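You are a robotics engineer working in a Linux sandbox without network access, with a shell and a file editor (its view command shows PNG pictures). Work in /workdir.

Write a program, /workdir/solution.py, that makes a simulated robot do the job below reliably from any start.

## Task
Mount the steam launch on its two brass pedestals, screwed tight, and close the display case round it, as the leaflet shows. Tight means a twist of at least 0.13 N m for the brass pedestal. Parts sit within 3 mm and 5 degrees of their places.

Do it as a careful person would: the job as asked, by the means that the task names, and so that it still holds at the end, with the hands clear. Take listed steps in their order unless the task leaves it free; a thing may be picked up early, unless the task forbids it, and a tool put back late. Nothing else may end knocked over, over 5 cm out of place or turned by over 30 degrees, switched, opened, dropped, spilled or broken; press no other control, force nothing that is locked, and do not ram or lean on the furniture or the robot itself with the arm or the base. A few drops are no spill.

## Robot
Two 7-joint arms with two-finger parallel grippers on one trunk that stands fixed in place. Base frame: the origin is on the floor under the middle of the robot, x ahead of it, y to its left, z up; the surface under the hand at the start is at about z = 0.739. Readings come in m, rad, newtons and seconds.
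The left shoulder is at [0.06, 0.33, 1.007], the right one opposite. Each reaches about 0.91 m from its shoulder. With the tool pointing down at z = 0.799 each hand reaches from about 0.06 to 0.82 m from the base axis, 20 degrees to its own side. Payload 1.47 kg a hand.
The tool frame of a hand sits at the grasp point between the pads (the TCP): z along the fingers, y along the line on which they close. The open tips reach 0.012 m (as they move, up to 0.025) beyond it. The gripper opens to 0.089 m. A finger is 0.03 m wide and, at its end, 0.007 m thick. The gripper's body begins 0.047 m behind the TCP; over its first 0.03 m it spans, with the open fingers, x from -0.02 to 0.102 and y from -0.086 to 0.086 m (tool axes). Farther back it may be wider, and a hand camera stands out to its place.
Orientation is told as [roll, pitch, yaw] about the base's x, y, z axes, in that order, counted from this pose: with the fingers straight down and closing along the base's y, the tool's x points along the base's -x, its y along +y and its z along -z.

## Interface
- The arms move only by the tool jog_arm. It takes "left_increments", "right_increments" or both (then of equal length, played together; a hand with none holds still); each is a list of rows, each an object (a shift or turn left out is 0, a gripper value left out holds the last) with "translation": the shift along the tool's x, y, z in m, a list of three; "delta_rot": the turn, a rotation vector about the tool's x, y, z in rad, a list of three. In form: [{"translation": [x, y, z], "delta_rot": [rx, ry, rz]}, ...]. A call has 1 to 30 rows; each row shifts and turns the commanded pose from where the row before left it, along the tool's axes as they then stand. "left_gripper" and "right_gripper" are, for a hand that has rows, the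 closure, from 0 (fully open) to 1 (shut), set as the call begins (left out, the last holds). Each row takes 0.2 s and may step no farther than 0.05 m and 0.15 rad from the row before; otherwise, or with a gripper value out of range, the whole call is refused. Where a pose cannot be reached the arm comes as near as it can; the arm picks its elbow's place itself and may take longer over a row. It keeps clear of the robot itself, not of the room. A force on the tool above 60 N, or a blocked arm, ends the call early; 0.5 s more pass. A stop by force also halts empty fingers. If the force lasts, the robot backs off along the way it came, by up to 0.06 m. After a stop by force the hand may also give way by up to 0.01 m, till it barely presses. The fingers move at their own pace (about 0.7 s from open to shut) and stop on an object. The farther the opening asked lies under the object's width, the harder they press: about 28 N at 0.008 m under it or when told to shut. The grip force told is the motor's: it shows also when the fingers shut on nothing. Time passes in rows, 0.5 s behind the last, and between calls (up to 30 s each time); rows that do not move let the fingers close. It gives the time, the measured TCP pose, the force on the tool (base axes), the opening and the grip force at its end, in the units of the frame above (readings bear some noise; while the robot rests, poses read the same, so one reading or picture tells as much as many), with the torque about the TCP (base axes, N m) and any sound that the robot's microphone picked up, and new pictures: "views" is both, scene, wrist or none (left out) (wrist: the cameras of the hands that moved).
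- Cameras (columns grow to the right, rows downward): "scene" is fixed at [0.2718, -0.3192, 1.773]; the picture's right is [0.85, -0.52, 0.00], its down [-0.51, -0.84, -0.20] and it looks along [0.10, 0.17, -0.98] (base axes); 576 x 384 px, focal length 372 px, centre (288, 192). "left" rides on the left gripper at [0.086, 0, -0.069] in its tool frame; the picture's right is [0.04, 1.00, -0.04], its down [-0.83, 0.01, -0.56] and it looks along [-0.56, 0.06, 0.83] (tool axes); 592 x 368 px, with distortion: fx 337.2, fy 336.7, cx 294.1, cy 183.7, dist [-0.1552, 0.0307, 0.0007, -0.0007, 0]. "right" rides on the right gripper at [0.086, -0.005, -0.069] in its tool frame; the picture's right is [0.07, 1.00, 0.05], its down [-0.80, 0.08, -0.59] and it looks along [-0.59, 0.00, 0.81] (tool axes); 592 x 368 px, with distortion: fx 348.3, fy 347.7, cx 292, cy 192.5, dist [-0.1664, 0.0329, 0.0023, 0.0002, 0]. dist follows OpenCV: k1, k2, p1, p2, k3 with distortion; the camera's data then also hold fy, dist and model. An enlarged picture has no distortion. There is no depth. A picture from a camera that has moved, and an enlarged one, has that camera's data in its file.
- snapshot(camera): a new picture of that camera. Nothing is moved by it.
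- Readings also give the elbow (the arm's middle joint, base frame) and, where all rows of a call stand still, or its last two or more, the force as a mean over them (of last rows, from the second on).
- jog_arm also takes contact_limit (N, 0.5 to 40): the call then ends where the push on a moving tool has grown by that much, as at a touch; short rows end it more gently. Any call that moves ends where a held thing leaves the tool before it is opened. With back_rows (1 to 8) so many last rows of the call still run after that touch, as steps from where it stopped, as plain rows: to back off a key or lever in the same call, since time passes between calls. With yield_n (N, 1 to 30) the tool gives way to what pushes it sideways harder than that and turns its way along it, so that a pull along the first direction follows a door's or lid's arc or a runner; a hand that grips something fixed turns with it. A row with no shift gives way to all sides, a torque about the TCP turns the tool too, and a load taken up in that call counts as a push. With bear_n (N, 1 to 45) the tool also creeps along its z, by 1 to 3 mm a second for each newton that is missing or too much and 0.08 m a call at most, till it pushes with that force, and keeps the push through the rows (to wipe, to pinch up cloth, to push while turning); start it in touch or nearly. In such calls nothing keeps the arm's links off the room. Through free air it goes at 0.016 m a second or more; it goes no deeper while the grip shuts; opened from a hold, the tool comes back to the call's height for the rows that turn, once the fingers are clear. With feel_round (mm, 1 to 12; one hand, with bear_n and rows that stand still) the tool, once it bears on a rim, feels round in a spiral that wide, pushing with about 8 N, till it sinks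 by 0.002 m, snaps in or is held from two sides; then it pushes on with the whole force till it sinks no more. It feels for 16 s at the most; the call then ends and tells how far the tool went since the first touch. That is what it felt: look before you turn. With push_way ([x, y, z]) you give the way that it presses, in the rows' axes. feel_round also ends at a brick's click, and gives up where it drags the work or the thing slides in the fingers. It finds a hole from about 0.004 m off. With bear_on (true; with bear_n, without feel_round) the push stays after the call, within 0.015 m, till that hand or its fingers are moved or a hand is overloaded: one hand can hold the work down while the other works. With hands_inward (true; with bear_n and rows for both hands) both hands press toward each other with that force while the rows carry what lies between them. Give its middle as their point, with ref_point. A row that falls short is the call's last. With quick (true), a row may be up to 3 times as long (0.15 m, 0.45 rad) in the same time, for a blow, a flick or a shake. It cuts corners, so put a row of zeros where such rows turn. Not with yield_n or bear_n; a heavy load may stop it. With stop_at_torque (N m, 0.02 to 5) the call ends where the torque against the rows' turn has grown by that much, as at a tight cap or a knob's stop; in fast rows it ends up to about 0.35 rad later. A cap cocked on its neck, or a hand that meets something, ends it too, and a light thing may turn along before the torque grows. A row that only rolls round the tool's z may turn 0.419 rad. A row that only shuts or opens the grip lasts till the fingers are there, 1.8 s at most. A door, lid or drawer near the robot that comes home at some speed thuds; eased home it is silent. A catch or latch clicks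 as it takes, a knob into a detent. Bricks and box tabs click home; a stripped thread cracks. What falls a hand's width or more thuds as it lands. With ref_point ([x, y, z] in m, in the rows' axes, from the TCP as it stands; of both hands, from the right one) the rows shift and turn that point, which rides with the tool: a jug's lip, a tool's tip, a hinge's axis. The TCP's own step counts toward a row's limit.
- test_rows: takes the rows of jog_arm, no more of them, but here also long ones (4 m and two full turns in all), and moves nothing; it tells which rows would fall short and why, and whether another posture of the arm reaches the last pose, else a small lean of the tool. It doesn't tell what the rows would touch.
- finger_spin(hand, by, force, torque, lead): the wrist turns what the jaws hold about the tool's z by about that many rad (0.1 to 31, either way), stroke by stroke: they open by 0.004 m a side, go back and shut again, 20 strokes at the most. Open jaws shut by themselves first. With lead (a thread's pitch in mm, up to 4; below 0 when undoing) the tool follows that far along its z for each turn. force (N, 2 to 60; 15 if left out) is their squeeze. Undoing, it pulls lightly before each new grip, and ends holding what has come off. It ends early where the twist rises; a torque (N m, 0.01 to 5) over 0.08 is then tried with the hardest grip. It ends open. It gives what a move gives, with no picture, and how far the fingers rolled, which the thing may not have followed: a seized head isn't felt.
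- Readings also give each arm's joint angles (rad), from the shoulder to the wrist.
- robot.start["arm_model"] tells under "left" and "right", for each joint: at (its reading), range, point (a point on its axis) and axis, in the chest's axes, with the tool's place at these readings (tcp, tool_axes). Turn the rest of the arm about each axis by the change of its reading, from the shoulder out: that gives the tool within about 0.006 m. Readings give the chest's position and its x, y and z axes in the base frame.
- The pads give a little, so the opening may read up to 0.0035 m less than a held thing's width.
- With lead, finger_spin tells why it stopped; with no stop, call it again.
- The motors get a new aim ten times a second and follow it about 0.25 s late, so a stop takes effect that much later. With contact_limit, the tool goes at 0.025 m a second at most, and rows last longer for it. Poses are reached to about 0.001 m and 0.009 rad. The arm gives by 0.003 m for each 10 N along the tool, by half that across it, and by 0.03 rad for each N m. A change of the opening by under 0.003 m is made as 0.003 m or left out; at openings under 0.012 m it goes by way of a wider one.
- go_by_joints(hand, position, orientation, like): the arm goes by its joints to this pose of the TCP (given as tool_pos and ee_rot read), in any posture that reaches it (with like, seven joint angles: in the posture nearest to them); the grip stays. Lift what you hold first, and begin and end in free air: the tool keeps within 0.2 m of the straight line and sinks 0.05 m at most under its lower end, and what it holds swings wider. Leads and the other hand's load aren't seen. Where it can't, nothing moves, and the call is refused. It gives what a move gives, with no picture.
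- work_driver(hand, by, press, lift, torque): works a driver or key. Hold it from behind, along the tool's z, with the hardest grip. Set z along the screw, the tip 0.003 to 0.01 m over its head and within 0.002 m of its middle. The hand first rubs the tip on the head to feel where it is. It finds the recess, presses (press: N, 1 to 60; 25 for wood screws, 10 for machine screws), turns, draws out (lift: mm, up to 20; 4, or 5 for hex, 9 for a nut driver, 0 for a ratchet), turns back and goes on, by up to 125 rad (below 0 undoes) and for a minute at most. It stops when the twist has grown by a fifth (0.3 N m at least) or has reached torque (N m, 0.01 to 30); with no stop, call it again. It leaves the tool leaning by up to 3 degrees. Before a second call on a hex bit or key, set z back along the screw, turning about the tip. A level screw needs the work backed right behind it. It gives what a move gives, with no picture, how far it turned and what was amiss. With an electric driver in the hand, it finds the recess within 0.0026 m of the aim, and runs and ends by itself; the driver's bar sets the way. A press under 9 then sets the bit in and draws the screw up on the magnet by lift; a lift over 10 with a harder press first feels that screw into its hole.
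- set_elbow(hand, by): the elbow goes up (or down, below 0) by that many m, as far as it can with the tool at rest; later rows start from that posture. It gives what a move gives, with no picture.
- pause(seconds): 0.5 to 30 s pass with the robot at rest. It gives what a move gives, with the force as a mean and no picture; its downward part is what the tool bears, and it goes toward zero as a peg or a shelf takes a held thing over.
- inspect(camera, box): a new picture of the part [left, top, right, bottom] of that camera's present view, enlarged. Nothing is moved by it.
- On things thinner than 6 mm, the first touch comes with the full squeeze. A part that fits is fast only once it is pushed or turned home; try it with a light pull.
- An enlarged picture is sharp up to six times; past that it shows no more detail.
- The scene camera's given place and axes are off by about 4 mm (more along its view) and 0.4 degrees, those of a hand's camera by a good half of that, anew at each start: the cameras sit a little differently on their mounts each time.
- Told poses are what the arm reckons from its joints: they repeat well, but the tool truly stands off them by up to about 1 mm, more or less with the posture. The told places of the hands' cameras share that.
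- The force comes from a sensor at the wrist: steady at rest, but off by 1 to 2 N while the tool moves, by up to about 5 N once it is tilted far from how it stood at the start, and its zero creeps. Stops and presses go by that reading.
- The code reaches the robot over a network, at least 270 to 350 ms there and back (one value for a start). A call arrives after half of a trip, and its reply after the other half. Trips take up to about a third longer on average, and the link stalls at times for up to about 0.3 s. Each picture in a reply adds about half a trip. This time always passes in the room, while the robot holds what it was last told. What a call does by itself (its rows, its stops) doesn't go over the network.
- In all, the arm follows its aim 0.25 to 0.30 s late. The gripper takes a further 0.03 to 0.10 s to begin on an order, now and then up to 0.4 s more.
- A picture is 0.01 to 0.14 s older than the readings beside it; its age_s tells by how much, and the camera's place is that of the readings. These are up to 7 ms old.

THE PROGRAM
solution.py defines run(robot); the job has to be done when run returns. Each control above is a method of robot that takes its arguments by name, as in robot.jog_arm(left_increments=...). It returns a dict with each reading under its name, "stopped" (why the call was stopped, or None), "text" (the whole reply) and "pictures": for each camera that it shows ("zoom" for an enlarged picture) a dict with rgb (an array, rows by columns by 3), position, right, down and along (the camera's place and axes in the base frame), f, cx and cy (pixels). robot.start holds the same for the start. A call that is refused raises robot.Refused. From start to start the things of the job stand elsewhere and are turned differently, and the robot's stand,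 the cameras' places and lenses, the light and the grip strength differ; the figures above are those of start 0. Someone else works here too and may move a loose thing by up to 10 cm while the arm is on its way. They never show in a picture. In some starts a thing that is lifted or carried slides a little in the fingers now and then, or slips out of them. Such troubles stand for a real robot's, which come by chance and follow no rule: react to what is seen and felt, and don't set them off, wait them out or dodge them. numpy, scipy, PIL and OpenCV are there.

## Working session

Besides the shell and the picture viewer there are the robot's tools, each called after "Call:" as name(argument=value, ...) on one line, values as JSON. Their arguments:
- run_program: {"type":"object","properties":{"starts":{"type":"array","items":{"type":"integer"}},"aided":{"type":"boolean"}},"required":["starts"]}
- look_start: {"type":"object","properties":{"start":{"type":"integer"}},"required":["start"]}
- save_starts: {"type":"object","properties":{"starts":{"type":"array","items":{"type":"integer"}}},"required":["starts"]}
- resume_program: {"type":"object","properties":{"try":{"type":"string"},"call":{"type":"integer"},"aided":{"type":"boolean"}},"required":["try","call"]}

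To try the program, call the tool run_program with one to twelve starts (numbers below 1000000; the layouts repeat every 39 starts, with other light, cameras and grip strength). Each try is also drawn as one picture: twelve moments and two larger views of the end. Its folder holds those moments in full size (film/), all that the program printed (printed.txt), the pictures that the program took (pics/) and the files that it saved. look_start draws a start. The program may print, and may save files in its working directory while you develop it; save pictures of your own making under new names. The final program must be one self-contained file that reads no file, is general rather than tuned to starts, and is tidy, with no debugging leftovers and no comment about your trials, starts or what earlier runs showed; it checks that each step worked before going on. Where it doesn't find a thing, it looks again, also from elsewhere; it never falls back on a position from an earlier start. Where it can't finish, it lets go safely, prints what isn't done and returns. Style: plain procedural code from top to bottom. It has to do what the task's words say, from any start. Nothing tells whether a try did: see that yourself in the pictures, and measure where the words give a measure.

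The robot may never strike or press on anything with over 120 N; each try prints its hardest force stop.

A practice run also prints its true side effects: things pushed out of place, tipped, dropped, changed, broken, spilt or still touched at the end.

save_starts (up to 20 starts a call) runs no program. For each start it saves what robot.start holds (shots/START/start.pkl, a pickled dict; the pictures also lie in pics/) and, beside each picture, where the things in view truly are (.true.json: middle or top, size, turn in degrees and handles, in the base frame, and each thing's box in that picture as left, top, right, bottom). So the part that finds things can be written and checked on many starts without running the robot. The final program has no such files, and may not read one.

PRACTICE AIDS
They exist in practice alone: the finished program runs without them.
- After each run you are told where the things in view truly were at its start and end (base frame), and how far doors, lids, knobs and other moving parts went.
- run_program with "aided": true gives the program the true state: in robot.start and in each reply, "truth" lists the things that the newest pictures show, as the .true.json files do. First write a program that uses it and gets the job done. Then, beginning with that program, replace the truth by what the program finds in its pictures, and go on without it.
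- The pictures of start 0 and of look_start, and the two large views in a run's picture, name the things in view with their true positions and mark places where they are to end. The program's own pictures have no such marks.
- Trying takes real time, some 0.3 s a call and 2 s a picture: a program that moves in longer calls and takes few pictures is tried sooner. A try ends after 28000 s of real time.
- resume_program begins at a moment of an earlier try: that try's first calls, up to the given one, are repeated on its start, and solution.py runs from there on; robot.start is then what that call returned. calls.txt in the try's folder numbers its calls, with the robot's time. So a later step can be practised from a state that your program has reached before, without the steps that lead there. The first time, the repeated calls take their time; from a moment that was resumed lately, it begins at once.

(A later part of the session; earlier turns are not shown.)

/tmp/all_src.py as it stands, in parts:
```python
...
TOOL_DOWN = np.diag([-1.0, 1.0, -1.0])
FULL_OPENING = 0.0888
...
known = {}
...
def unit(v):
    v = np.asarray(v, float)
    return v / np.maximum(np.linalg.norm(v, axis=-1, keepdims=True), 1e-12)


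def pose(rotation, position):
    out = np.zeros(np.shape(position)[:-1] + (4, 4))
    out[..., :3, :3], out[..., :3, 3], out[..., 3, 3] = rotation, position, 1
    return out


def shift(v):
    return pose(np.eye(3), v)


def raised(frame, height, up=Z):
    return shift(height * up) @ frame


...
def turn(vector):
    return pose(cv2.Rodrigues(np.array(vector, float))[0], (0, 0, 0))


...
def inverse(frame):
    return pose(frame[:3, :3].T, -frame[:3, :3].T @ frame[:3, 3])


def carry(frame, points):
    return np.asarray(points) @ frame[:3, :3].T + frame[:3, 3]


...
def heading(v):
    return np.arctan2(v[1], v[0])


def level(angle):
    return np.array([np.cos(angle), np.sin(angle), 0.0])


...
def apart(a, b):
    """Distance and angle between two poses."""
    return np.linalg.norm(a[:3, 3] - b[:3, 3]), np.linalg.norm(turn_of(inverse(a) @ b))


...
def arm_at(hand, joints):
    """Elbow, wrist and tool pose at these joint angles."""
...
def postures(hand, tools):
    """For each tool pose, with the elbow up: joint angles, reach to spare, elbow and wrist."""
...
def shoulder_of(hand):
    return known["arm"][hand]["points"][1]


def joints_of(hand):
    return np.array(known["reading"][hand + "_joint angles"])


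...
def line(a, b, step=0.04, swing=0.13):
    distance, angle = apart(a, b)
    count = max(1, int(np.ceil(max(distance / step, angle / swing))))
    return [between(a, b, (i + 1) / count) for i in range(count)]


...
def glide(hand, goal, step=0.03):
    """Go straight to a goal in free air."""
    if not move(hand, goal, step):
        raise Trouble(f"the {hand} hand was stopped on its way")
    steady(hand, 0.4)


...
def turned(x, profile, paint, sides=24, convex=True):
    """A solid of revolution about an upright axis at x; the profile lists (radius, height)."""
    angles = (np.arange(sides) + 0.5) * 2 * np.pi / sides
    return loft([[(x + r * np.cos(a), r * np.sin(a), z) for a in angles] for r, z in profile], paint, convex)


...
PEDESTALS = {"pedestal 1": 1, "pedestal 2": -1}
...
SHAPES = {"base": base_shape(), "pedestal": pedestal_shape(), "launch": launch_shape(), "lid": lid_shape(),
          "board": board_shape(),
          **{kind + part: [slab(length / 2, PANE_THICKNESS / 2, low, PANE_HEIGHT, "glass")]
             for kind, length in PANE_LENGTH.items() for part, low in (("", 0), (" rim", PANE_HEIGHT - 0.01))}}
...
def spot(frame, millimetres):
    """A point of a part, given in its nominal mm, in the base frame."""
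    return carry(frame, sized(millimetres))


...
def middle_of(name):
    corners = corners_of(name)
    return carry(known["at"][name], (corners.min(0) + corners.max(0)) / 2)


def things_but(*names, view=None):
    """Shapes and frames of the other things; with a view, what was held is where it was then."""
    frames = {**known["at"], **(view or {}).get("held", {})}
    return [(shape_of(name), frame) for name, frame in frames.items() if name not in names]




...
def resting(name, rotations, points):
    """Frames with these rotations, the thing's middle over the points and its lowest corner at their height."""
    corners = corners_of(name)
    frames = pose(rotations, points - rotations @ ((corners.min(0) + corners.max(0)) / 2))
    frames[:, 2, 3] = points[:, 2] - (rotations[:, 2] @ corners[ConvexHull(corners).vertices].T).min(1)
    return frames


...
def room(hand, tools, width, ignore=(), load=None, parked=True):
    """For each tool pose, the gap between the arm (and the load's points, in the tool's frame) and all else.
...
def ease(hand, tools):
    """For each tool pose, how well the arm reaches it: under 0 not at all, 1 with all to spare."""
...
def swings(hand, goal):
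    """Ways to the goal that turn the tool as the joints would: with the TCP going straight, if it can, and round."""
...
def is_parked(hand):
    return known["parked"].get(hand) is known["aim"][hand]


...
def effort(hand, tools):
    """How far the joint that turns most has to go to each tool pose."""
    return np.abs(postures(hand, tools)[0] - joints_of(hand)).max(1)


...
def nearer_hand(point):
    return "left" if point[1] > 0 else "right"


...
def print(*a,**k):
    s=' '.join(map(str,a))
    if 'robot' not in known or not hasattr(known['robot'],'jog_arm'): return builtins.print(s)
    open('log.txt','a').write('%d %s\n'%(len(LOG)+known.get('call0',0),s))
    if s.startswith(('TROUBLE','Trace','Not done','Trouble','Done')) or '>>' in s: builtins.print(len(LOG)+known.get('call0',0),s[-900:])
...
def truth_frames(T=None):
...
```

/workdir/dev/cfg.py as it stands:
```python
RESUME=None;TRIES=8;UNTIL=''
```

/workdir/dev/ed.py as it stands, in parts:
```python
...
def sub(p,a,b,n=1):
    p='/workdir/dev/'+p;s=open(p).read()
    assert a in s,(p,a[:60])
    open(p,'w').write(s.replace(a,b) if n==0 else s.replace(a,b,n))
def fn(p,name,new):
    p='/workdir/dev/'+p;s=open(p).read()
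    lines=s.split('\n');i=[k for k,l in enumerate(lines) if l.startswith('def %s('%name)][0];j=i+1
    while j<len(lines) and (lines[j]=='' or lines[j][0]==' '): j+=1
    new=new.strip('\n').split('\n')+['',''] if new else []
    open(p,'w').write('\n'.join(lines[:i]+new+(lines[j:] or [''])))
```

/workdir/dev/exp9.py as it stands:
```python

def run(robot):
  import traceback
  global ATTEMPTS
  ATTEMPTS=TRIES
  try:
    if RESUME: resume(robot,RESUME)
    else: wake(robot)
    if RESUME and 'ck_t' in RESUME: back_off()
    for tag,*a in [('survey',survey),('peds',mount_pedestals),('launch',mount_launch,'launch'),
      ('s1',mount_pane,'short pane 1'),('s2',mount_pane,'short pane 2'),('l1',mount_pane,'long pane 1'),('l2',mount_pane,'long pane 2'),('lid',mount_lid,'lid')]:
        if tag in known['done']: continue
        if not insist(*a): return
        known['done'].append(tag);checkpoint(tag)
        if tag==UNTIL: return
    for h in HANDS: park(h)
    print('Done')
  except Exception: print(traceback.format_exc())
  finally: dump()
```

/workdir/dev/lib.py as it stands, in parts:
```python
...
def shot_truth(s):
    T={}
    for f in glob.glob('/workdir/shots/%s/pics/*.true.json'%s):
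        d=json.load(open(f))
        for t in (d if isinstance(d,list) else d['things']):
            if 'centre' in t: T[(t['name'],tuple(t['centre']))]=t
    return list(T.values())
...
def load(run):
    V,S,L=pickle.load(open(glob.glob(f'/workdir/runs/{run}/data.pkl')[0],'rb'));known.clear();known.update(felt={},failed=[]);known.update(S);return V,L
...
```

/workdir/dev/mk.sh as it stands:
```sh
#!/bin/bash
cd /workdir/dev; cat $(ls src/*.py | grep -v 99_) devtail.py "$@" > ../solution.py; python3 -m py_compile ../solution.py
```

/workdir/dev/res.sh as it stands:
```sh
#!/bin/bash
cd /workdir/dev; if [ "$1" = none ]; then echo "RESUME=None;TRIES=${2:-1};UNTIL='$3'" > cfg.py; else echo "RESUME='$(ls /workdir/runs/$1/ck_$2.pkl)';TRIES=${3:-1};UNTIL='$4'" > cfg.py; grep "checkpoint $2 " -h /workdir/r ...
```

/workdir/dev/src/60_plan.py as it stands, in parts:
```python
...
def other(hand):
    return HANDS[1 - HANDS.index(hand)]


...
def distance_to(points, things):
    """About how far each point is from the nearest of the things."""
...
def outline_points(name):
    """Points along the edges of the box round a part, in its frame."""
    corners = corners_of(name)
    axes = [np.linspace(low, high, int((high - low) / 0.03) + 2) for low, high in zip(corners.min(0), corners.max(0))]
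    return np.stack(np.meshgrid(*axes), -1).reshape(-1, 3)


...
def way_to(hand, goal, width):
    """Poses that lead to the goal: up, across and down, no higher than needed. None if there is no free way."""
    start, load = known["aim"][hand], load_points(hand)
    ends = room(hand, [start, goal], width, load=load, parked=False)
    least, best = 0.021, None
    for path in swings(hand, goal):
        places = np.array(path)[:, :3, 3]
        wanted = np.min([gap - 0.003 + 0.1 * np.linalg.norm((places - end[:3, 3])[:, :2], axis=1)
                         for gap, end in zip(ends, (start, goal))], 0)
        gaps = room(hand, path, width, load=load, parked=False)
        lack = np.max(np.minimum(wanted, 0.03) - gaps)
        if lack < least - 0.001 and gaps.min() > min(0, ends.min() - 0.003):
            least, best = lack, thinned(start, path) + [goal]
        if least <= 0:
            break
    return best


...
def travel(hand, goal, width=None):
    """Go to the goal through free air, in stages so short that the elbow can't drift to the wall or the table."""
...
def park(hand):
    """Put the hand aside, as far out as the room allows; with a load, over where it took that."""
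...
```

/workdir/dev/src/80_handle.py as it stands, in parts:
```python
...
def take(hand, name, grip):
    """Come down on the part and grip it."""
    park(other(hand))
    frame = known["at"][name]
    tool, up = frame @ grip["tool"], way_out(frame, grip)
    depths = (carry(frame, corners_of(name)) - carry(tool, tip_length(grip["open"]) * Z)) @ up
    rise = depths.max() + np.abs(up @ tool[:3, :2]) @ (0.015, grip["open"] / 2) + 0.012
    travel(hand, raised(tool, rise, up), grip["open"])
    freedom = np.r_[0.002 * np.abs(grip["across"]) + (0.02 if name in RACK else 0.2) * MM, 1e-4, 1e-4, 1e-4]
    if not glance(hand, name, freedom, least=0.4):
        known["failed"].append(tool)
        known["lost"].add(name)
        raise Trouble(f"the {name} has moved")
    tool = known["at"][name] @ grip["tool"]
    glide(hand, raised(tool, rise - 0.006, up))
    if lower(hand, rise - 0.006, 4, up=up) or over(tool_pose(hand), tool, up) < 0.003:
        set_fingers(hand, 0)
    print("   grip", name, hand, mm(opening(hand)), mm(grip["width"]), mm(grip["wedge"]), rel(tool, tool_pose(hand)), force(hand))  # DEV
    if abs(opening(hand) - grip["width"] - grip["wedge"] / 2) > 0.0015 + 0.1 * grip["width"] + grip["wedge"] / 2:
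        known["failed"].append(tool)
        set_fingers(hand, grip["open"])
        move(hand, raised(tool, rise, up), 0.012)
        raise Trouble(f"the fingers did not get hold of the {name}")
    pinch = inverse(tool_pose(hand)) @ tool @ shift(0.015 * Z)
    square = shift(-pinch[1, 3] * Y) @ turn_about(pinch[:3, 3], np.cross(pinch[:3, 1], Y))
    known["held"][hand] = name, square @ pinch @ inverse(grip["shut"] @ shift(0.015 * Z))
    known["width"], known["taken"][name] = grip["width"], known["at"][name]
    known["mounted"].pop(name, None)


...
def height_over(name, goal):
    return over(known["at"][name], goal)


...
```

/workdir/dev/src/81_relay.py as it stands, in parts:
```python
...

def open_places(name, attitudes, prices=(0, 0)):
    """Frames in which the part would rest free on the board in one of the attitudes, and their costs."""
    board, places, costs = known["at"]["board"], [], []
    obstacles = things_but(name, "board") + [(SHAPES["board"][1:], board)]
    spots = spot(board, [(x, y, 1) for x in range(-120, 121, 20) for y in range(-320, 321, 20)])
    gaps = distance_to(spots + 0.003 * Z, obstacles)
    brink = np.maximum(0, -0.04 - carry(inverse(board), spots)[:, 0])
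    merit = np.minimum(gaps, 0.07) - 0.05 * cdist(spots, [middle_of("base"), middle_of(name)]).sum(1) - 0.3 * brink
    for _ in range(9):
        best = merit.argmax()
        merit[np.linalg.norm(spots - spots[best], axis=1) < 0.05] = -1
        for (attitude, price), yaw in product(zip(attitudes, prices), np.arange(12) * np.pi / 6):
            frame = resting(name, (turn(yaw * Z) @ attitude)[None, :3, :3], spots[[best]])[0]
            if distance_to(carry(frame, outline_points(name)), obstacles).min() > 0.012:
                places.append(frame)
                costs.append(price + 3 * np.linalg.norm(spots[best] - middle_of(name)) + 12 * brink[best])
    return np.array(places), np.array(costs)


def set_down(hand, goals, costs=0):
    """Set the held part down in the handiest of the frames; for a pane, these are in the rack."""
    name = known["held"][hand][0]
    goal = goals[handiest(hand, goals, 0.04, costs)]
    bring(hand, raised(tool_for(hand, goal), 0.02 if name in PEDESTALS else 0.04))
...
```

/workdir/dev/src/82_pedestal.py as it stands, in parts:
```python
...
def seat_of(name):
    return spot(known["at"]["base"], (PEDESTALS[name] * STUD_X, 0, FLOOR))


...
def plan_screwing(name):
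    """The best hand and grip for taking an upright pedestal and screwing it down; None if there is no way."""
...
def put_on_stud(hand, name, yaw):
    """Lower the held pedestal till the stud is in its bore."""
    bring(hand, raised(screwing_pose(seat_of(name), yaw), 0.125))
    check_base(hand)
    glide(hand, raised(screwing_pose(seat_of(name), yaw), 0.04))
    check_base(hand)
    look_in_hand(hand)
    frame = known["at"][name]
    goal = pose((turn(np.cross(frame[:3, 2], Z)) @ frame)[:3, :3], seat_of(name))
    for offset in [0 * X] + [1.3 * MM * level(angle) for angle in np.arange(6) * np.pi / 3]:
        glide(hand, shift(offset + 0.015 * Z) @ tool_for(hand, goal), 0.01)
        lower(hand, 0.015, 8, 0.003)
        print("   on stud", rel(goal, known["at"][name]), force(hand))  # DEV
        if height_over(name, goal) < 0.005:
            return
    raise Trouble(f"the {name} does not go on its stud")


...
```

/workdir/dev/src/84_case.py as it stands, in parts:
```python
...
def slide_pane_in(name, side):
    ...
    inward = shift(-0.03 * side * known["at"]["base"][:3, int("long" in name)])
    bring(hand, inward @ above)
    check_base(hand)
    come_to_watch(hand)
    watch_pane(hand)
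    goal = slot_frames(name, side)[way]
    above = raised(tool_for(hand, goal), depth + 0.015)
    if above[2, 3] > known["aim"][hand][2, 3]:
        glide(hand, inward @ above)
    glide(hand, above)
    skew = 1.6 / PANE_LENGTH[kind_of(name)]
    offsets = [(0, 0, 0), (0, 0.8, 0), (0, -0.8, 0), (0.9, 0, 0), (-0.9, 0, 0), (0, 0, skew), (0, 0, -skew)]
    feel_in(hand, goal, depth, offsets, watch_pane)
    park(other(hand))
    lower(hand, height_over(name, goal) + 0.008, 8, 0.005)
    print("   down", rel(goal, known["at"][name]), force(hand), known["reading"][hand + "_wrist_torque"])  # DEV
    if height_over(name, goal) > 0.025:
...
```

```bash
cd /workdir/dev && ./lg 033_start22 160 250 | head -40; ./r <<'E'
V,L=load('033_start8')
hand='right'
print(known['aim'][hand].round(3),joints_of(hand),postures(hand,known['aim'][hand])[0].round(2),ease(hand,known['aim'][hand]))
print('left',known['aim']['left'][:3,3],is_parked('left'))
print(room(hand,known['aim'][hand],FULL_OPENING,parked=False));why(hand,known['aim'][hand],FULL_OPENING,[],.06)
side=-1
options = np.array([(out, yaw) for out in np.arange(-0.3, 0.8, 0.1) for yaw in np.arange(0, 6.2, 0.3)])
poses = [shift(shoulder_of(hand) + 0.31 * level(side * out) + 0.06 * Z) @ turn(yaw * Z)@ pose(TOOL_DOWN, (0, 0, 0)) for out, yaw in options]
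merit = (options[:, 0] + 2 * ease(hand, poses) - 0.3 * effort(hand, poses)+ 100 * np.minimum(room(hand, poses, FULL_OPENING), 0.05))
g=poses[np.argmax(merit)];print(options[np.argmax(merit)],g[:3,3],postures(hand,g)[0].round(2),room(hand,g,FULL_OPENING,parked=False))
for p in swings(hand,g):
    gaps=room(hand,p,FULL_OPENING,parked=False);i=gaps.argmin();print(len(p),i,gaps.min().round(3),p[i][:3,3].round(3));
why(hand,p[i],FULL_OPENING,[],.03)
print(known['at']['board'][:3,3],heading(known['at']['board'][:3,0]))
E
```

```text
164 measure pedestal 1 left 0.89 err [-0.5 0.3 2.5] 1.0
166 glance pedestal 1 [0.92] [0.12 -0.12 -0.14] mm [-0. 0. 0.] mrad err [-0.3 0.3 2.4]
169 grip pedestal 1 left 23.9 23.77 0 [0.12 0.4 -0.67] mm [-2.6 2.6 4.6] mrad [0.3 0.1 -0.4]
169 sector left 0.13950771920058536 3.141592653589793
172 glance base [0.85, 0.86] [0.57 0.04 0. ] mm [0. 0. 0.2] mrad err [-0.7 0.9 0.1]
174 glance base [0.91, 0.92] [-0.24 -0.28 0. ] mm [0. -0. -0.5] mrad err [-0.4 0.7 0.1]
175 in hand pedestal 1 0.96 [-0.54 -0.39 0.55] mm [0.1 2.9 -0.3] mrad err [-0.5 0.3 1.7]
177 on stud [0.32 0.02 5.37] mm [-0.7 -1.3 -0. ] mrad [-2.4 1.4 4.9]
182 on stud [2.79 1.88 11.37] mm [1.9 -2.8 1. ] mrad [-1.1 1.4 5.8]
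187 on stud [0.08 1.4 5.37] mm [-1.4 1.4 0. ] mrad [-3.3 2.3 6.6]
192 on stud [0.32 0.83 11.57] mm [5.7 -6.2 -0. ] mrad [-0.9 0.1 5.7]
197 on stud [-0.11 -0.22 11.47] mm [3.1 -4.7 -0. ] mrad [-0.1 0.7 6.3]
202 on stud [0.87 -0.87 11.57] mm [-1.3 -4.4 1. ] mrad [-0.9 0.4 5.7]
207 on stud [2.08 0.26 11.47] mm [2.9 -1.1 0. ] mrad [-1. 0.5 5.5]
207 Trouble: the pedestal 1 does not go on its stud
208 sector left 0.14007211328841462 3.141592653589793
210 [210] >> left hand out of reach, approached as far as the arm can: row 5 (row 5: the arm is stretched; short by 0.008 m and 0.0 rad)
210 Trouble: the left hand was stopped on its way
214 down 1.0 [0.4 1.18 0.55] mm [5.1 1.5 -7.8] mrad [-0.6 0.7 3.7]
224 measure base right 0.96 err [0.5 -0.3 0.1] 1.0
232 measure pedestal 1 left 0.9 err [-1. 0.3 2.6] 1.0
234 glance pedestal 1 [0.93] [0.26 -0.07 -0.06] mm [0. -0. -0.] mrad err [-0.7 0.2 2.6]
237 grip pedestal 1 left 23.6 23.77 0 [0.39 0.39 -0.31] mm [-0.2 -0.5 -2.7] mrad [0.6 0. -0.1]
237 sector left 0.14232982135196792 3.141592653589793
240 glance base [0.85, 0.87] [0.55 0.66 0. ] mm [0. 0. 3.2] mrad err [-0. 0.3 0.1]
242 glance base [0.92, 0.92] [-0.02 -0.28 0. ] mm [0. -0. -0.3] mrad err [0.2 0.3 0.1]
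243 in hand pedestal 1 0.98 [-0.24 -1.04 -1.16] mm [0.2 -1.4 -24.2] mrad err [0.1 0.3 1.4]
248 on stud [0.67 -0.53 3.73] mm [-6.3 0.5 1. ] mrad [-3.1 0.8 3.6]
[[-0.503 -0.862  0.058  0.514]
 [-0.835  0.503  0.222  0.011]
 [-0.221  0.064 -0.973  0.871]
 [ 0.     0.     0.     1.   ]] [0.49  0.323 0.12  1.972 0.182 0.679 2.576] [[0.6  0.32 0.   1.97 0.24 0.69 2.54]] [1.]
left [0.2969 0.5299 1.066 ] True
[0.0258]
   base 25.8 [-11.5  -47.9    8.89]
[0.  0.6] [ 0.3701 -0.3301  1.0671] [[ 0.   -0.58  0.    2.28  0.    1.44  2.54]] [0.025]
30 19 0.0 [ 0.418 -0.216  1.002]
32 21 0.0 [ 0.418 -0.216  1.002]
33 22 0.0 [ 0.418 -0.216  1.002]
34 23 0.0 [ 0.418 -0.216  1.002]
35 24 0.0 [ 0.418 -0.216  1.002]
37 26 0.0 [ 0.418 -0.216  1.002]
38 27 -0.0 [ 0.418 -0.216  1.021]
39 27 -0.001 [ 0.423 -0.205  1.046]
42 29 -0.001 [ 0.423 -0.205  1.071]
44 30 -0.0 [ 0.423 -0.205  1.096]
46 32 0.0 [ 0.418 -0.216  1.121]
48 33 0.001 [ 0.418 -0.216  1.146]
52 35 0.002 [ 0.418 -0.216  1.171]
54 37 0.004 [ 0.413 -0.228  1.196]
30 20 0.007 [ 0.451 -0.247  1.03 ]
32 22 0.007 [ 0.451 -0.247  1.03 ]
33 23 0.007 [ 0.451 -0.247  1.03 ]
34 24 0.007 [ 0.451 -0.247  1.03 ]
35 25 0.007 [ 0.451 -0.247  1.03 ]
37 27 0.007 [ 0.451 -0.247  1.03 ]
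38 28 0.007 [ 0.451 -0.247  1.03 ]
39 28 0.007 [ 0.459 -0.236  1.046]
42 30 0.007 [ 0.459 -0.236  1.071]
44 31 0.007 [ 0.459 -0.236  1.096]
46 33 0.007 [ 0.451 -0.247  1.121]
48 34 0.007 [ 0.451 -0.247  1.146]
52 36 0.008 [ 0.451 -0.247  1.171]
54 38 0.008 [ 0.444 -0.257  1.196]
   sur3 8.12 [ 384.37  152.85 -129.17]
[0.5084 0.1769 0.758 ] 0.13178138952398946
```

```bash
cd /workdir/dev && ./r <<'E'
V,L=load('033_start29')
last=None
for i,(c,a,r) in enumerate(L):
    if c in('snapshot','inspect'):
        s=[(t['centre'],t.get('tilt'),t['yaw']) for t in r.get('truth',[]) if t['name']=='short pane']
        if len(s)==2:
            k=np.array([x[0] for x in s])
            if last is None or np.abs(k-last).max()>.001: print(i+1,r.get('time_s'),s);last=k
E
tail -5 /workdir/runs/033_start29/printed.txt | cut -c1-300
```

```text
3 None [([0.608, 0.285, 0.804], 4, 27.0), ([0.632, 0.244, 0.808], 0, 11.0)]
74 None [([0.609, 0.284, 0.804], 4, 27.0), ([0.632, 0.244, 0.808], 0, 11.0)]
313 None [([0.606, 0.273, 0.792], 39, 11.0), ([0.632, 0.242, 0.808], 2, 11.0)]
383 Trouble: there is no way to carry the pedestal 1
449 Trouble: there is no way to carry the pedestal 1
517 Trouble: there is no way to carry the pedestal 1
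560 Trouble: the pedestal 1 slipped out of the fingers
646 Trouble: there is no way to carry the pedestal 1
```

View /workdir/runs/033_start29/film.png

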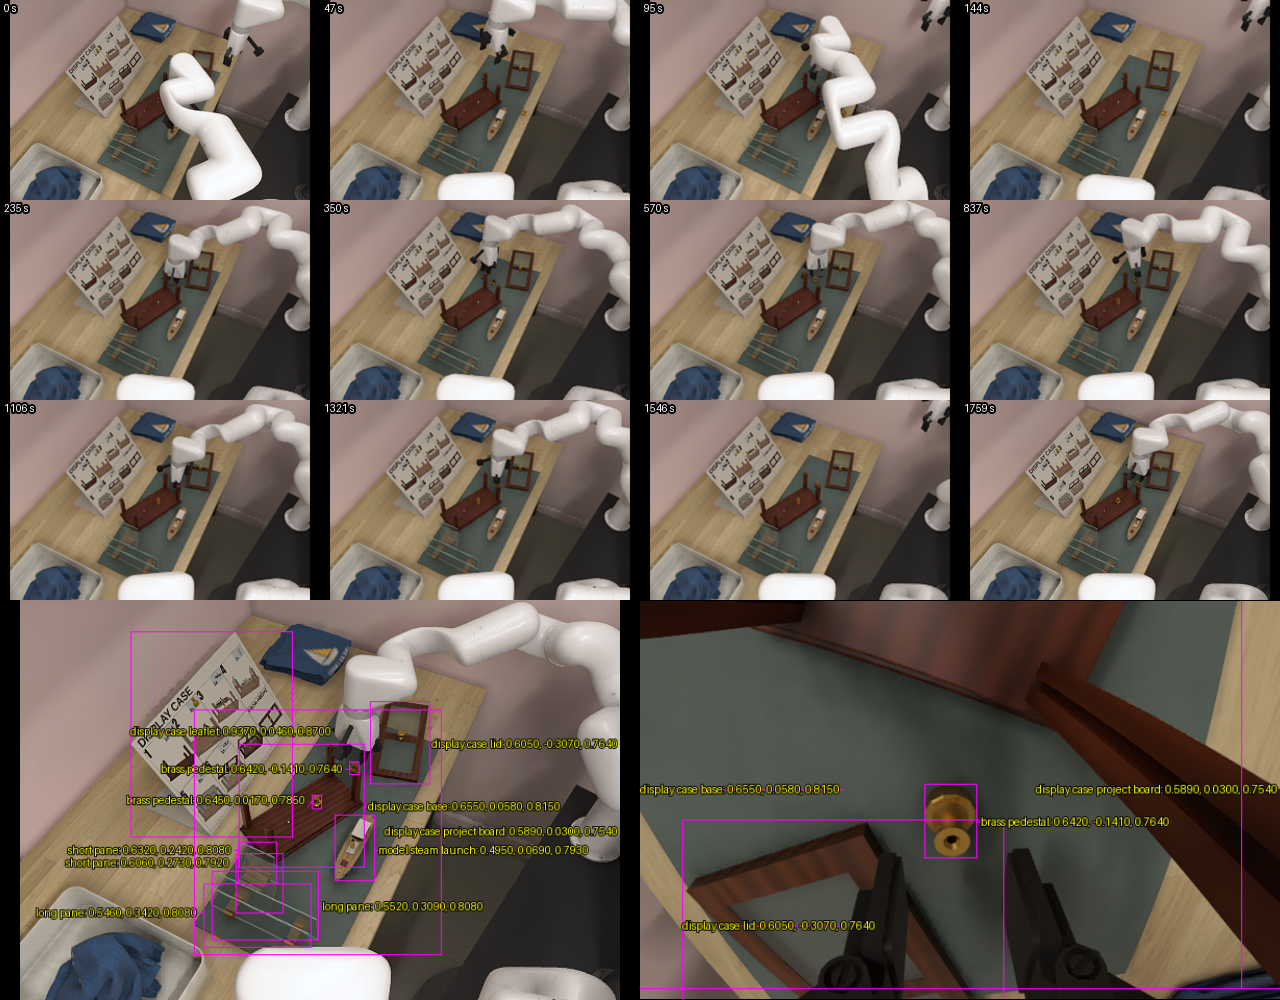

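```bash
cd /workdir/dev && cp -r src /tmp/src_033 && python3 - <<'E'
from ed import *
fn('src/60_plan.py','swings','''
def within_reach(hand, tools):
    """The tool poses, drawn in toward the shoulder where the arm would be stretched."""
    tools = np.array(tools).reshape(-1, 4, 4)
    for _ in range(3):
        _, spare, _, wrist = postures(hand, tools)
        tools[:, :3, 3] += unit((shoulder_of(hand) - wrist) * (1, 1, 0)) * np.maximum(0.006 - spare, 0)[:, None]
    return tools


def swings(hand, goal):
    """Ways to the goal that turn the tool as the joints would: with the TCP going straight, if it can, and round.

    What can roll is brought away from the table's edge before it is turned.
    """
    start, first, last = known["aim"][hand], joints_of(hand), postures(hand, goal)[0][0]
    count = int(np.abs(last - first).max() / 0.12 + apart(start, goal)[0] / 0.06) + 2
    curved = np.array([start, *(arm_at(hand, joints)[2] for joints in np.linspace(first, last, count)[1:-1]), goal])
    straight = curved.copy()
    shares = np.linspace(0, 1, count)
    if known["held"].get(hand, [""])[0] in PEDESTALS:
        shares = np.minimum(np.arange(count) / (1 + apart(start, goal)[0] // 0.06), 1)
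    straight[:, :3, 3] = start[:3, 3] + np.outer(shares, (goal - start)[:3, 3])
    for swing, height in product((straight, curved), min(start[2, 3], goal[2, 3]) + np.arange(0, 0.33, 0.025)):
        corners = within_reach(hand, [raised(frame, max(0, height - frame[2, 3])) for frame in swing])
        jump = np.abs(np.diff(postures(hand, corners)[0], axis=0)).max()
        if swing is curved or (ease(hand, corners).min() > 0 and jump < 0.3):
            corners = [start, *corners, goal]
            yield [frame for a, b in zip(corners, corners[1:]) if sum(apart(a, b)) > 1e-6
                   for frame in line(a, b, 0.02)] or [goal]
''')
sub('src/60_plan.py','least, best = 0.021, None','least, best = 0.03, None')
sub('src/80_handle.py','''    park(other(hand))
    travel(hand, tool)''','''    park(other(hand))
    travel(hand, within_reach(hand, tool)[0])''')
sub('src/82_pedestal.py','height_over(name, goal) < 0.005','height_over(name, goal) < 0.0074')
fn('src/81_relay.py','open_places','''
def open_places(name, attitudes, prices=(0, 0)):
    """Frames in which the part would rest free on the board in one of the attitudes, and their costs.

    The best lie far from the table's edge, and within reach both of the hand that brings and of the one that mounts.
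    """
    board, places, costs = known["at"]["board"], [], []
    obstacles = things_but(name, "board") + [(SHAPES["board"][1:], board)]
    spots = spot(board, [(x, y, 1) for x in range(-120, 121, 20) for y in range(-320, 321, 20)])
    ends = [middle_of(name), seat_of(name) if name in PEDESTALS else middle_of("base")]
    spare = np.min([postures(nearer_hand(end), pose(TOOL_DOWN, spots + 0.06 * Z))[1] for end in ends], 0)
    flaws = np.maximum(0, -0.04 - carry(inverse(board), spots)[:, 0]) + 8 * np.maximum(0, 0.02 - spare)
    merit = np.minimum(distance_to(spots + 0.003 * Z, obstacles), 0.07) - 0.05 * cdist(spots, ends).sum(1) - 0.3 * flaws
    for _ in range(9):
        best = merit.argmax()
        merit[np.linalg.norm(spots - spots[best], axis=1) < 0.05] = -1
        for (attitude, price), yaw in product(zip(attitudes, prices), np.arange(12) * np.pi / 6):
            frame = resting(name, (turn(yaw * Z) @ attitude)[None, :3, :3], spots[[best]])[0]
            if distance_to(carry(frame, outline_points(name)), obstacles).min() > 0.012:
                places.append(frame)
                costs.append(price + 3 * np.linalg.norm(spots[best] - ends[0]) + 12 * flaws[best])
    return np.array(places), np.array(costs)
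''')
sub('src/84_case.py','''        glide(hand, inward @ above)''','''        glide(hand, within_reach(hand, inward @ above)[0])''')
E
./r <<'E'
V,L=load('033_start29')
for tag in ('survey','t123'):
  ck('033_start29',tag)
  n='pedestal 1';F=known['at'][n]
  P,C=open_places(n,[np.eye(4)])
  u,i=np.unique(P[:,:3,3].round(3),axis=0,return_index=True)
  for k in i:
    known['at'][n]=P[k];p=plan_screwing(n);known['at'][n]=F
    print(P[k,:3,3].round(3),C[k].round(2),p and p[0])
  print()
V,L=load('033_start8')
hand='right';side=-1
options = np.array([(out, yaw) for out in np.arange(-0.3, 0.8, 0.1) for yaw in np.arange(0, 6.2, 0.3)])
poses = [shift(shoulder_of(hand) + 0.31 * level(side * out) + 0.06 * Z) @ turn(yaw * Z)@ pose(TOOL_DOWN, (0, 0, 0)) for out, yaw in options]
merit = (options[:, 0] + 2 * ease(hand, poses) - 0.3 * effort(hand, poses)+ 100 * np.minimum(room(hand, poses, FULL_OPENING), 0.05))
g=poses[np.argmax(merit)];print(len(way_to(hand,g,.088)))
# wall distance of the right shoulder in all layouts
d=[]
for s in SHOTS:
    T=truth_frames(shot_truth(s))
    if 'board' in T:
        B=T['board']
        if B[0,0]<0: B=B@turn(np.pi*Z)
        d.append((round(carry(inverse(B),[.06,-.33,1])[1]+.63,3),s,B[:2,3].round(3).tolist(),round(heading(B[:3,0]),2)))
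for x in sorted(d)[:8]: print(x)
print(sorted(d,key=lambda x:-x[2][0])[:8])
E
```

```text
[0.449 0.224 0.75 ] 1.61 left
[ 0.491 -0.091  0.75 ] 1.1 left
[0.515 0.197 0.75 ] 0.85 left
[ 0.522 -0.044  0.75 ] 0.73 None
[ 0.537 -0.122  0.75 ] 0.79 left
[0.546 0.041 0.75 ] 0.47 left
[0.55  0.123 0.75 ] 0.68 left
[ 0.596 -0.11   0.75 ] 0.48 left

[0.437 0.182 0.75 ] 2.12 left
[0.468 0.228 0.75 ] 1.71 left
[ 0.495 -0.11   0.75 ] 1.46 left
[0.515 0.197 0.75 ] 1.1 left
[ 0.522 -0.044  0.75 ] 0.98 None
[0.546 0.041 0.75 ] 0.64 left
[0.55  0.123 0.75 ] 0.85 left
[ 0.557 -0.118  0.75 ] 0.56 left
[ 0.615 -0.106  0.75 ] 0.48 left

22
(np.float64(0.184), 23, [0.566, 0.004], np.float64(-0.24))
(np.float64(0.186), 4, [0.509, 0.122], np.float64(0.02))
(np.float64(0.186), 43, [0.509, 0.122], np.float64(0.02))
(np.float64(0.19), 8, [0.507, 0.177], np.float64(0.14))
(np.float64(0.19), 36, [0.552, 0.204], np.float64(0.17))
(np.float64(0.193), 32, [0.478, 0.215], np.float64(0.23))
(np.float64(0.194), 53, [0.452, 0.12], np.float64(0.03))
(np.float64(0.196), 12, [0.576, 0.061], np.float64(-0.09))
[(np.float64(0.377), 29, [0.588, 0.03], np.float64(0.19)), (np.float64(0.306), 22, [0.587, -0.094], np.float64(-0.17)), (np.float64(0.248), 31, [0.583, 0.008], np.float64(-0.09)), (np.float64(0.196), 12, [0.576, 0.061], np.float64(-0.09)), (np.float64(0.196), 51, [0.576, 0.061], np.float64(-0.09)), (np.float64(0.379), 3, [0.568, 0.045], np.float64(0.23)), (np.float64(0.379), 42, [0.568, 0.045], np.float64(0.23)), (np.float64(0.379), 81, [0.568, 0.045], np.float64(0.23))]
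```

```bash
cd /workdir/dev && ./res.sh none 8
```

```text
(no output)
```

Call:
run_program(starts=[8,22,29,31,33,25], aided=true)

```text
start 8: the program ran to its end; ended at 1335 s after 482 calls; force stops 0; side effects: none; picture: runs/034_start8/film.png
truly, at the start (base frame, m): display case base middle [0.565, 0.17, 0.823], turned 111.0 degrees; model steam launch middle [0.417, 0.221, 0.801], turned 98.0 degrees; display case lid middle [0.556, -0.097, 0.774], turned -166.0 degrees; long pane middle [0.484, 0.486, 0.816], turned 8.0 degrees; short pane middle [0.559, 0.416, 0.816], turned 8.0 degrees; long pane middle [0.489, 0.453, 0.816], turned 8.0 degrees; short pane middle [0.563, 0.383, 0.816], turned 8.0 degrees; brass pedestal middle [0.341, 0.041, 0.758], turned -162.0 degrees; brass pedestal middle [0.493, 0.004, 0.77], turned 19.0 degrees; display case project board middle [0.507, 0.177, 0.763], turned -82.0 degrees
truly, at the end (base frame, m): display case base middle [0.566, 0.17, 0.823], turned 111.0 degrees; model steam launch middle [0.417, 0.221, 0.801], turned 98.0 degrees; display case lid middle [0.556, -0.097, 0.774], turned -166.0 degrees; long pane middle [0.485, 0.484, 0.816], turned 8.0 degrees; short pane middle [0.559, 0.416, 0.816], turned 8.0 degrees; long pane middle [0.489, 0.451, 0.816], turned 8.0 degrees; short pane middle [0.564, 0.383, 0.816], turned 8.0 degrees; brass pedestal middle [0.55, 0.119, 0.789], turned -30.0 degrees; brass pedestal middle [0.551, 0.208, 0.794], turned -171.0 degrees
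181 Trouble: the pedestal 2 slipped out of the fingers
215 Trouble: the pedestal 2 has moved
287 Trouble: the pedestal 2 has moved
333 Trouble: the pedestal 2 slipped out of the fingers
370 Trouble: the pedestal 2 has moved
393    [393] >> right hand out of reach, approached as far as the arm can: row 3 (row 3: the arm is stretched; short by 0.01 m and 0.017 rad)
393 Trouble: the right hand was stopped on its way
460 Trouble: the pedestal 2 slipped out of the fingers
482    [482] >> right hand out of reach, approached as far as the arm can: row 8 (row 8: the arm is stretched; short by 0.008 m and 0.0 rad)
482 Trouble: the right hand was stopped on its way

start 22: the program ran to its end; ended at 987 s after 407 calls; force stops 0; side effects: none; picture: runs/034_start22/film.png
truly, at the start (base frame, m): display case base middle [0.659, -0.076, 0.819], turned 80.0 degrees; model steam launch middle [0.486, 0.03, 0.791], turned 95.0 degrees; display case lid middle [0.562, -0.414, 0.769], turned -34.0 degrees; long pane middle [0.66, 0.214, 0.812], turned -10.0 degrees; short pane middle [0.711, 0.123, 0.812], turned -10.0 degrees; long pane middle [0.654, 0.18, 0.812], turned -10.0 degrees; short pane middle [0.705, 0.09, 0.812], turned -10.0 degrees; brass pedestal middle [0.438, -0.123, 0.765], turned -66.0 degrees; brass pedestal middle [0.472, -0.238, 0.768], turned 161.0 degrees; display case project board middle [0.587, -0.094, 0.758], turned -100.0 degrees
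truly, at the end (base frame, m): display case base middle [0.661, -0.077, 0.819], turned 80.0 degrees; model steam launch middle [0.661, -0.076, 0.829], turned 80.0 degrees; display case lid middle [0.66, -0.077, 0.894], turned -100.0 degrees; long pane middle [0.613, -0.067, 0.829], turned -100.0 degrees; short pane middle [0.684, 0.048, 0.829], turned -10.0 degrees; long pane middle [0.71, -0.085, 0.829], turned 80.0 degrees; short pane middle [0.638, -0.201, 0.829], turned -10.0 degrees; brass pedestal middle [0.653, -0.118, 0.789], turned 50.0 degrees; brass pedestal middle [0.669, -0.035, 0.789], turned 94.0 degrees
407 Done

start 29: the program ran to its end; ended at 1271 s after 509 calls; force stops 0; side effects: none; picture: runs/034_start29/film.png
truly, at the start (base frame, m): display case base middle [0.655, 0.058, 0.815], turned 76.0 degrees; model steam launch middle [0.494, 0.069, 0.793], turned 101.0 degrees; display case lid middle [0.605, -0.307, 0.764], turned -65.0 degrees; long pane middle [0.545, 0.341, 0.808], turned 11.0 degrees; short pane middle [0.608, 0.285, 0.804], turned 27.0 degrees; long pane middle [0.552, 0.308, 0.808], turned 11.0 degrees; short pane middle [0.632, 0.244, 0.808], turned 11.0 degrees; brass pedestal middle [0.441, -0.075, 0.753], turned -149.0 degrees; brass pedestal middle [0.724, -0.139, 0.761], turned -13.0 degrees; display case project board middle [0.588, 0.03, 0.754], turned -79.0 degrees
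truly, at the end (base frame, m): display case base middle [0.656, 0.058, 0.815], turned 76.0 degrees; model steam launch middle [0.655, 0.058, 0.825], turned 76.0 degrees; display case lid middle [0.656, 0.059, 0.889], turned 76.0 degrees; long pane middle [0.609, 0.07, 0.824], turned -104.0 degrees; short pane middle [0.686, 0.18, 0.824], turned -14.0 degrees; long pane middle [0.703, 0.046, 0.824], turned 76.0 degrees; short pane middle [0.625, -0.064, 0.824], turned 166.0 degrees; brass pedestal middle [0.666, 0.099, 0.785], turned -102.0 degrees; brass pedestal middle [0.646, 0.017, 0.785], turned 0.0 degrees
170 Trouble: the pedestal 2 slipped out of the fingers
453 Trouble: the lid slipped out of the fingers
509 Done

start 31: the program ran to its end; ended at 934 s after 367 calls; force stops 0; side effects: none; picture: runs/034_start31/film.png
truly, at the start (base frame, m): display case base middle [0.634, -0.018, 0.825], turned -85.0 degrees; model steam launch middle [0.472, 0.189, 0.796], turned -47.0 degrees; display case lid middle [0.62, -0.337, 0.773], turned -100.0 degrees; long pane middle [0.631, 0.329, 0.818], turned -5.0 degrees; short pane middle [0.688, 0.253, 0.814], turned -10.0 degrees; long pane middle [0.628, 0.294, 0.818], turned -5.0 degrees; short pane middle [0.689, 0.206, 0.818], turned -5.0 degrees; brass pedestal middle [0.484, -0.056, 0.769], turned 91.0 degrees; brass pedestal middle [0.523, -0.162, 0.769], turned 97.0 degrees; display case project board middle [0.583, 0.008, 0.762], turned -95.0 degrees
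truly, at the end (base frame, m): display case base middle [0.633, -0.018, 0.825], turned -85.0 degrees; model steam launch middle [0.633, -0.018, 0.835], turned -85.0 degrees; display case lid middle [0.62, -0.337, 0.773], turned -100.0 degrees; long pane middle [0.631, 0.328, 0.818], turned -5.0 degrees; short pane middle [0.684, 0.222, 0.78], turned -7.0 degrees; long pane middle [0.628, 0.293, 0.818], turned -5.0 degrees; short pane middle [0.644, -0.148, 0.835], turned 5.0 degrees; brass pedestal middle [0.629, 0.025, 0.794], turned -143.0 degrees; brass pedestal middle [0.637, -0.062, 0.794], turned -90.0 degrees; display case project board middle [0.583, 0.008, 0.762], turned -95.0 degrees
339 Trouble: there is no way to carry the short pane 2
343 Trouble: there is no way to carry the short pane 2
347 Trouble: there is no way to carry the short pane 2
351 Trouble: there is no way to carry the short pane 2
355 Trouble: there is no way to carry the short pane 2
359 Trouble: there is no way to carry the short pane 2
363 Trouble: there is no way to carry the short pane 2
367 Trouble: there is no way to carry the short pane 2

start 33: the program ran to its end; ended at 1305 s after 546 calls; force stops 0; side effects: none; picture: runs/034_start33/film.png
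truly, at the start (base frame, m): display case base middle [0.481, -0.017, 0.813], turned -83.0 degrees; model steam launch middle [0.297, 0.003, 0.784], turned 83.0 degrees; display case lid middle [0.453, -0.392, 0.761], turned -35.0 degrees; long pane middle [0.443, 0.277, 0.806], turned -2.0 degrees; short pane middle [0.508, 0.193, 0.806], turned -2.0 degrees; long pane middle [0.442, 0.242, 0.806], turned -2.0 degrees; short pane middle [0.507, 0.157, 0.806], turned -2.0 degrees; brass pedestal middle [0.252, -0.176, 0.757], turned 103.0 degrees; brass pedestal middle [0.353, -0.199, 0.757], turned 50.0 degrees; display case project board middle [0.413, -0.047, 0.75], turned -92.0 degrees; display case leaflet middle [0.761, -0.07, 0.866], turned -92.0 degrees
truly, at the end (base frame, m): display case base middle [0.482, -0.017, 0.813], turned -84.0 degrees; model steam launch middle [0.482, -0.017, 0.824], turned -84.0 degrees; display case lid middle [0.482, -0.017, 0.891], turned 96.0 degrees; long pane middle [0.532, -0.012, 0.823], turned -84.0 degrees; short pane middle [0.496, -0.146, 0.823], turned 6.0 degrees; long pane middle [0.432, -0.022, 0.823], turned -84.0 degrees; short pane middle [0.467, 0.113, 0.823], turned 6.0 degrees; brass pedestal middle [0.477, 0.026, 0.782], turned -78.0 degrees; brass pedestal middle [0.487, -0.061, 0.782], turned 65.0 degrees
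81 Trouble: the pedestal 1 slipped out of the fingers
224 Trouble: the pedestal 1 has moved
546 Done

start 25: the program ran to its end; ended at 1008 s after 455 calls; force stops 0; side effects: none; picture: runs/034_start25/film.png
truly, at the start (base frame, m): display case base middle [0.501, 0.03, 0.822], turned 89.0 degrees; model steam launch middle [0.346, 0.25, 0.793], turned -2.0 degrees; display case lid middle [0.45, -0.313, 0.77], turned -178.0 degrees; long pane middle [0.47, 0.364, 0.814], turned -1.0 degrees; short pane middle [0.529, 0.295, 0.811], turned -6.0 degrees; long pane middle [0.47, 0.329, 0.814], turned -1.0 degrees; short pane middle [0.536, 0.247, 0.814], turned -1.0 degrees; brass pedestal middle [0.307, -0.046, 0.767], turned 44.0 degrees; brass pedestal middle [0.345, -0.09, 0.767], turned -4.0 degrees; display case project board middle [0.447, 0.044, 0.759], turned -91.0 degrees
truly, at the end (base frame, m): display case base middle [0.502, 0.03, 0.822], turned 89.0 degrees; model steam launch middle [0.502, 0.03, 0.832], turned 89.0 degrees; display case lid middle [0.502, 0.03, 0.898], turned -91.0 degrees; long pane middle [0.453, 0.031, 0.832], turned -91.0 degrees; short pane middle [0.504, 0.159, 0.832], turned -1.0 degrees; long pane middle [0.552, 0.029, 0.832], turned -91.0 degrees; short pane middle [0.5, -0.098, 0.832], turned -1.0 degrees; brass pedestal middle [0.501, -0.013, 0.791], turned 163.0 degrees; brass pedestal middle [0.503, 0.073, 0.791], turned -128.0 degrees
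455 Done
```

```bash
cd /workdir/dev; ./lg 034_start8 150 490 "glance base\|sector" | head -80
```

```text
157 glance pedestal 2 [0.93] [0.35 1.59 -0.28] mm [0. 0. 0.] mrad err [0.5 -0.5 1. ]
160 grip pedestal 2 right 23.2 23.3 0 [-0.56 0.61 -0.19] mm [0.7 -2.4 1. ] mrad [0.3 0. -0.2]
166 down 0.97 [-0.52 -1.22 -1.76] mm [-1.6 -2.5 6.4] mrad [-1.9 0.4 3. ]
174 measure pedestal 2 right 0.67 err [1.2 0.6 3.7] 1.0
176 glance pedestal 2 [0.93] [0.96 0.21 -0.53] mm [-0. -0. 0.] mrad err [1. 1.5 3.2]
179 grip pedestal 2 right 23.2 23.3 0 [0.13 -0.24 -0.37] mm [-2.2 -0.5 1. ] mrad [0.2 0.2 2.6]
181 Trouble: the pedestal 2 slipped out of the fingers
203 hunt pedestal 2 0.37 [122. -71. 34.] 0.32
209 measure pedestal 2 left 0.92 err [0.8 -0.2 -0.4] -0.23
213 measure pedestal 2 left 0.94 err [0.7 -0.6 -0.7] -0.23
213 plan pedestal 2 []
213 plan pedestal 2 [('left', -0.77, 0.28), ('right', -2.02, 1.44)]
215 glance pedestal 2 [0.0] [0. 0. 0.] mm [0. 0. 0.] mrad err [0.7 -0.6 -0.7]
215 Trouble: the pedestal 2 has moved
234 hunt pedestal 2 0.43 [122. -73. 31.] 0.53
242 measure pedestal 2 left 0.85 err [0.8 -0.4 -0.2] -0.228
246 measure pedestal 2 left 0.93 err [0.6 -0.6 -0.4] -0.23
246 plan pedestal 2 []
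246 plan pedestal 2 [('left', -0.86, 0.36), ('right', -2.33, 1.75)]
248 glance pedestal 2 [0.96] [0.16 -0.24 -0.19] mm [0. 0. 0.] mrad err [0.8 -0.3 -0.5]
251 grip pedestal 2 left 23.2 23.3 0 [-0.11 1.03 -0.35] mm [3.5 2.8 -1.5] mrad [0.2 -0.5 0.2]
255 down -0.23 [-0.63 -1.49 0.25] mm [-0.2 -0.5 0.3] mrad [-1. -0.4 2.4]
262 measure pedestal 2 left 0.95 err [1. 0.7 -0.2] -0.234
262 plan pedestal 2 [('left', -2.05, 0.0), ('right', -2.61, 0.0)]
265 glance pedestal 2 [0.95] [-0.06 -0.53 0.24] mm [0. 0. 0.] mrad err [1. 0.5 -0.7]
268 grip pedestal 2 left 23.7 23.3 0 [-0.7 0.24 0.29] mm [-2.3 0.8 -0.6] mrad [-0.5 -0.5 0.2]
274 down 0.85 [-1.43 -1.09 -0.97] mm [-6. 4.5 -3.5] mrad [-0.8 0.8 3.2]
281 measure pedestal 2 left 0.9 err [0.9 -0.4 -0.4] 1.0
287 glance pedestal 2 [0.36] [0.33 -0.12 -0.08] mm [0. 0. 0.] mrad err [1.3 -0.3 -0.5]
287 Trouble: the pedestal 2 has moved
308 hunt pedestal 2 0.76 [-62. -99. 5.] 1.0
317 measure pedestal 2 left 0.87 err [1. -0.6 0.4] 1.0
325 measure pedestal 2 right 0.69 err [0.3 0.8 3.1] 1.0
328 glance pedestal 2 [0.94] [0.4 -0.59 0.07] mm [-0. -0. -0.] mrad err [0.4 0.1 3.2]
331 grip pedestal 2 right 23.2 23.3 0 [-0.09 -0.82 0.01] mm [-2.2 -4.2 -1.4] mrad [-0.7 0.4 0. ]
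333 Trouble: the pedestal 2 slipped out of the fingers
355 hunt pedestal 2 0.74 [-57. -107. 10.] 0.31
361 measure pedestal 2 left 0.89 err [0.9 0. -0.7] 0.0
365 measure pedestal 2 left 0.88 err [1.1 0.1 -0.6] 0.001
365 plan pedestal 2 [('right', -0.75, 0.0), ('left', -0.82, 0.0)]
370 glance pedestal 2 [0.29] [0.91 0.2 -0.19] mm [-0. 0. 0.] mrad err [0.5 0.8 -0.4]
370 Trouble: the pedestal 2 has moved
393 [393] >> right hand out of reach, approached as far as the arm can: row 3 (row 3: the arm is stretched; short by 0.01 m and 0.017 rad)
393 Trouble: the right hand was stopped on its way
416 hunt pedestal 2 0.74 [-58. -106. 12.] 0.24
424 measure pedestal 2 left 0.92 err [0.9 -0.3 -0.4] -0.001
428 measure pedestal 2 left 0.91 err [0.6 -0.3 -0.2] -0.004
428 plan pedestal 2 [('left', -1.1, 0.0), ('right', -1.25, 0.0)]
430 glance pedestal 2 [0.92] [-0.21 -0.03 0.12] mm [-0. -0. 0.] mrad err [0.8 -0.4 -0.2]
433 grip pedestal 2 left 23.2 23.3 0 [-0.05 -0.16 0.06] mm [-1.9 -6.7 -0.8] mrad [0. -1.4 -0.1]
437 down 0.92 [-0.33 -0.53 -1.13] mm [-6.5 1.6 0.3] mrad [0.5 0.3 3.2]
445 measure pedestal 2 left 0.89 err [1.4 -0.3 -0.3] 1.0
450 glance pedestal 2 [0.85] [2.86 -2.01 0.74] mm [0. 0. -0.] mrad err [1.7 3.2 0.5]
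453 grip pedestal 2 right 23.2 23.3 0 [-0.16 -0.18 0.3 ] mm [-1.9 -6.3 -2.1] mrad [-0.7 -0.1 -0.1]
460 Trouble: the pedestal 2 slipped out of the fingers
481 hunt pedestal 2 0.44 [48. -60. 37.] -0.19
482 [482] >> right hand out of reach, approached as far as the arm can: row 8 (row 8: the arm is stretched; short by 0.008 m and 0.0 rad)
482 Trouble: the right hand was stopped on its way
482 == checkpoint end call 482 t 1335.0 cpu 200
```

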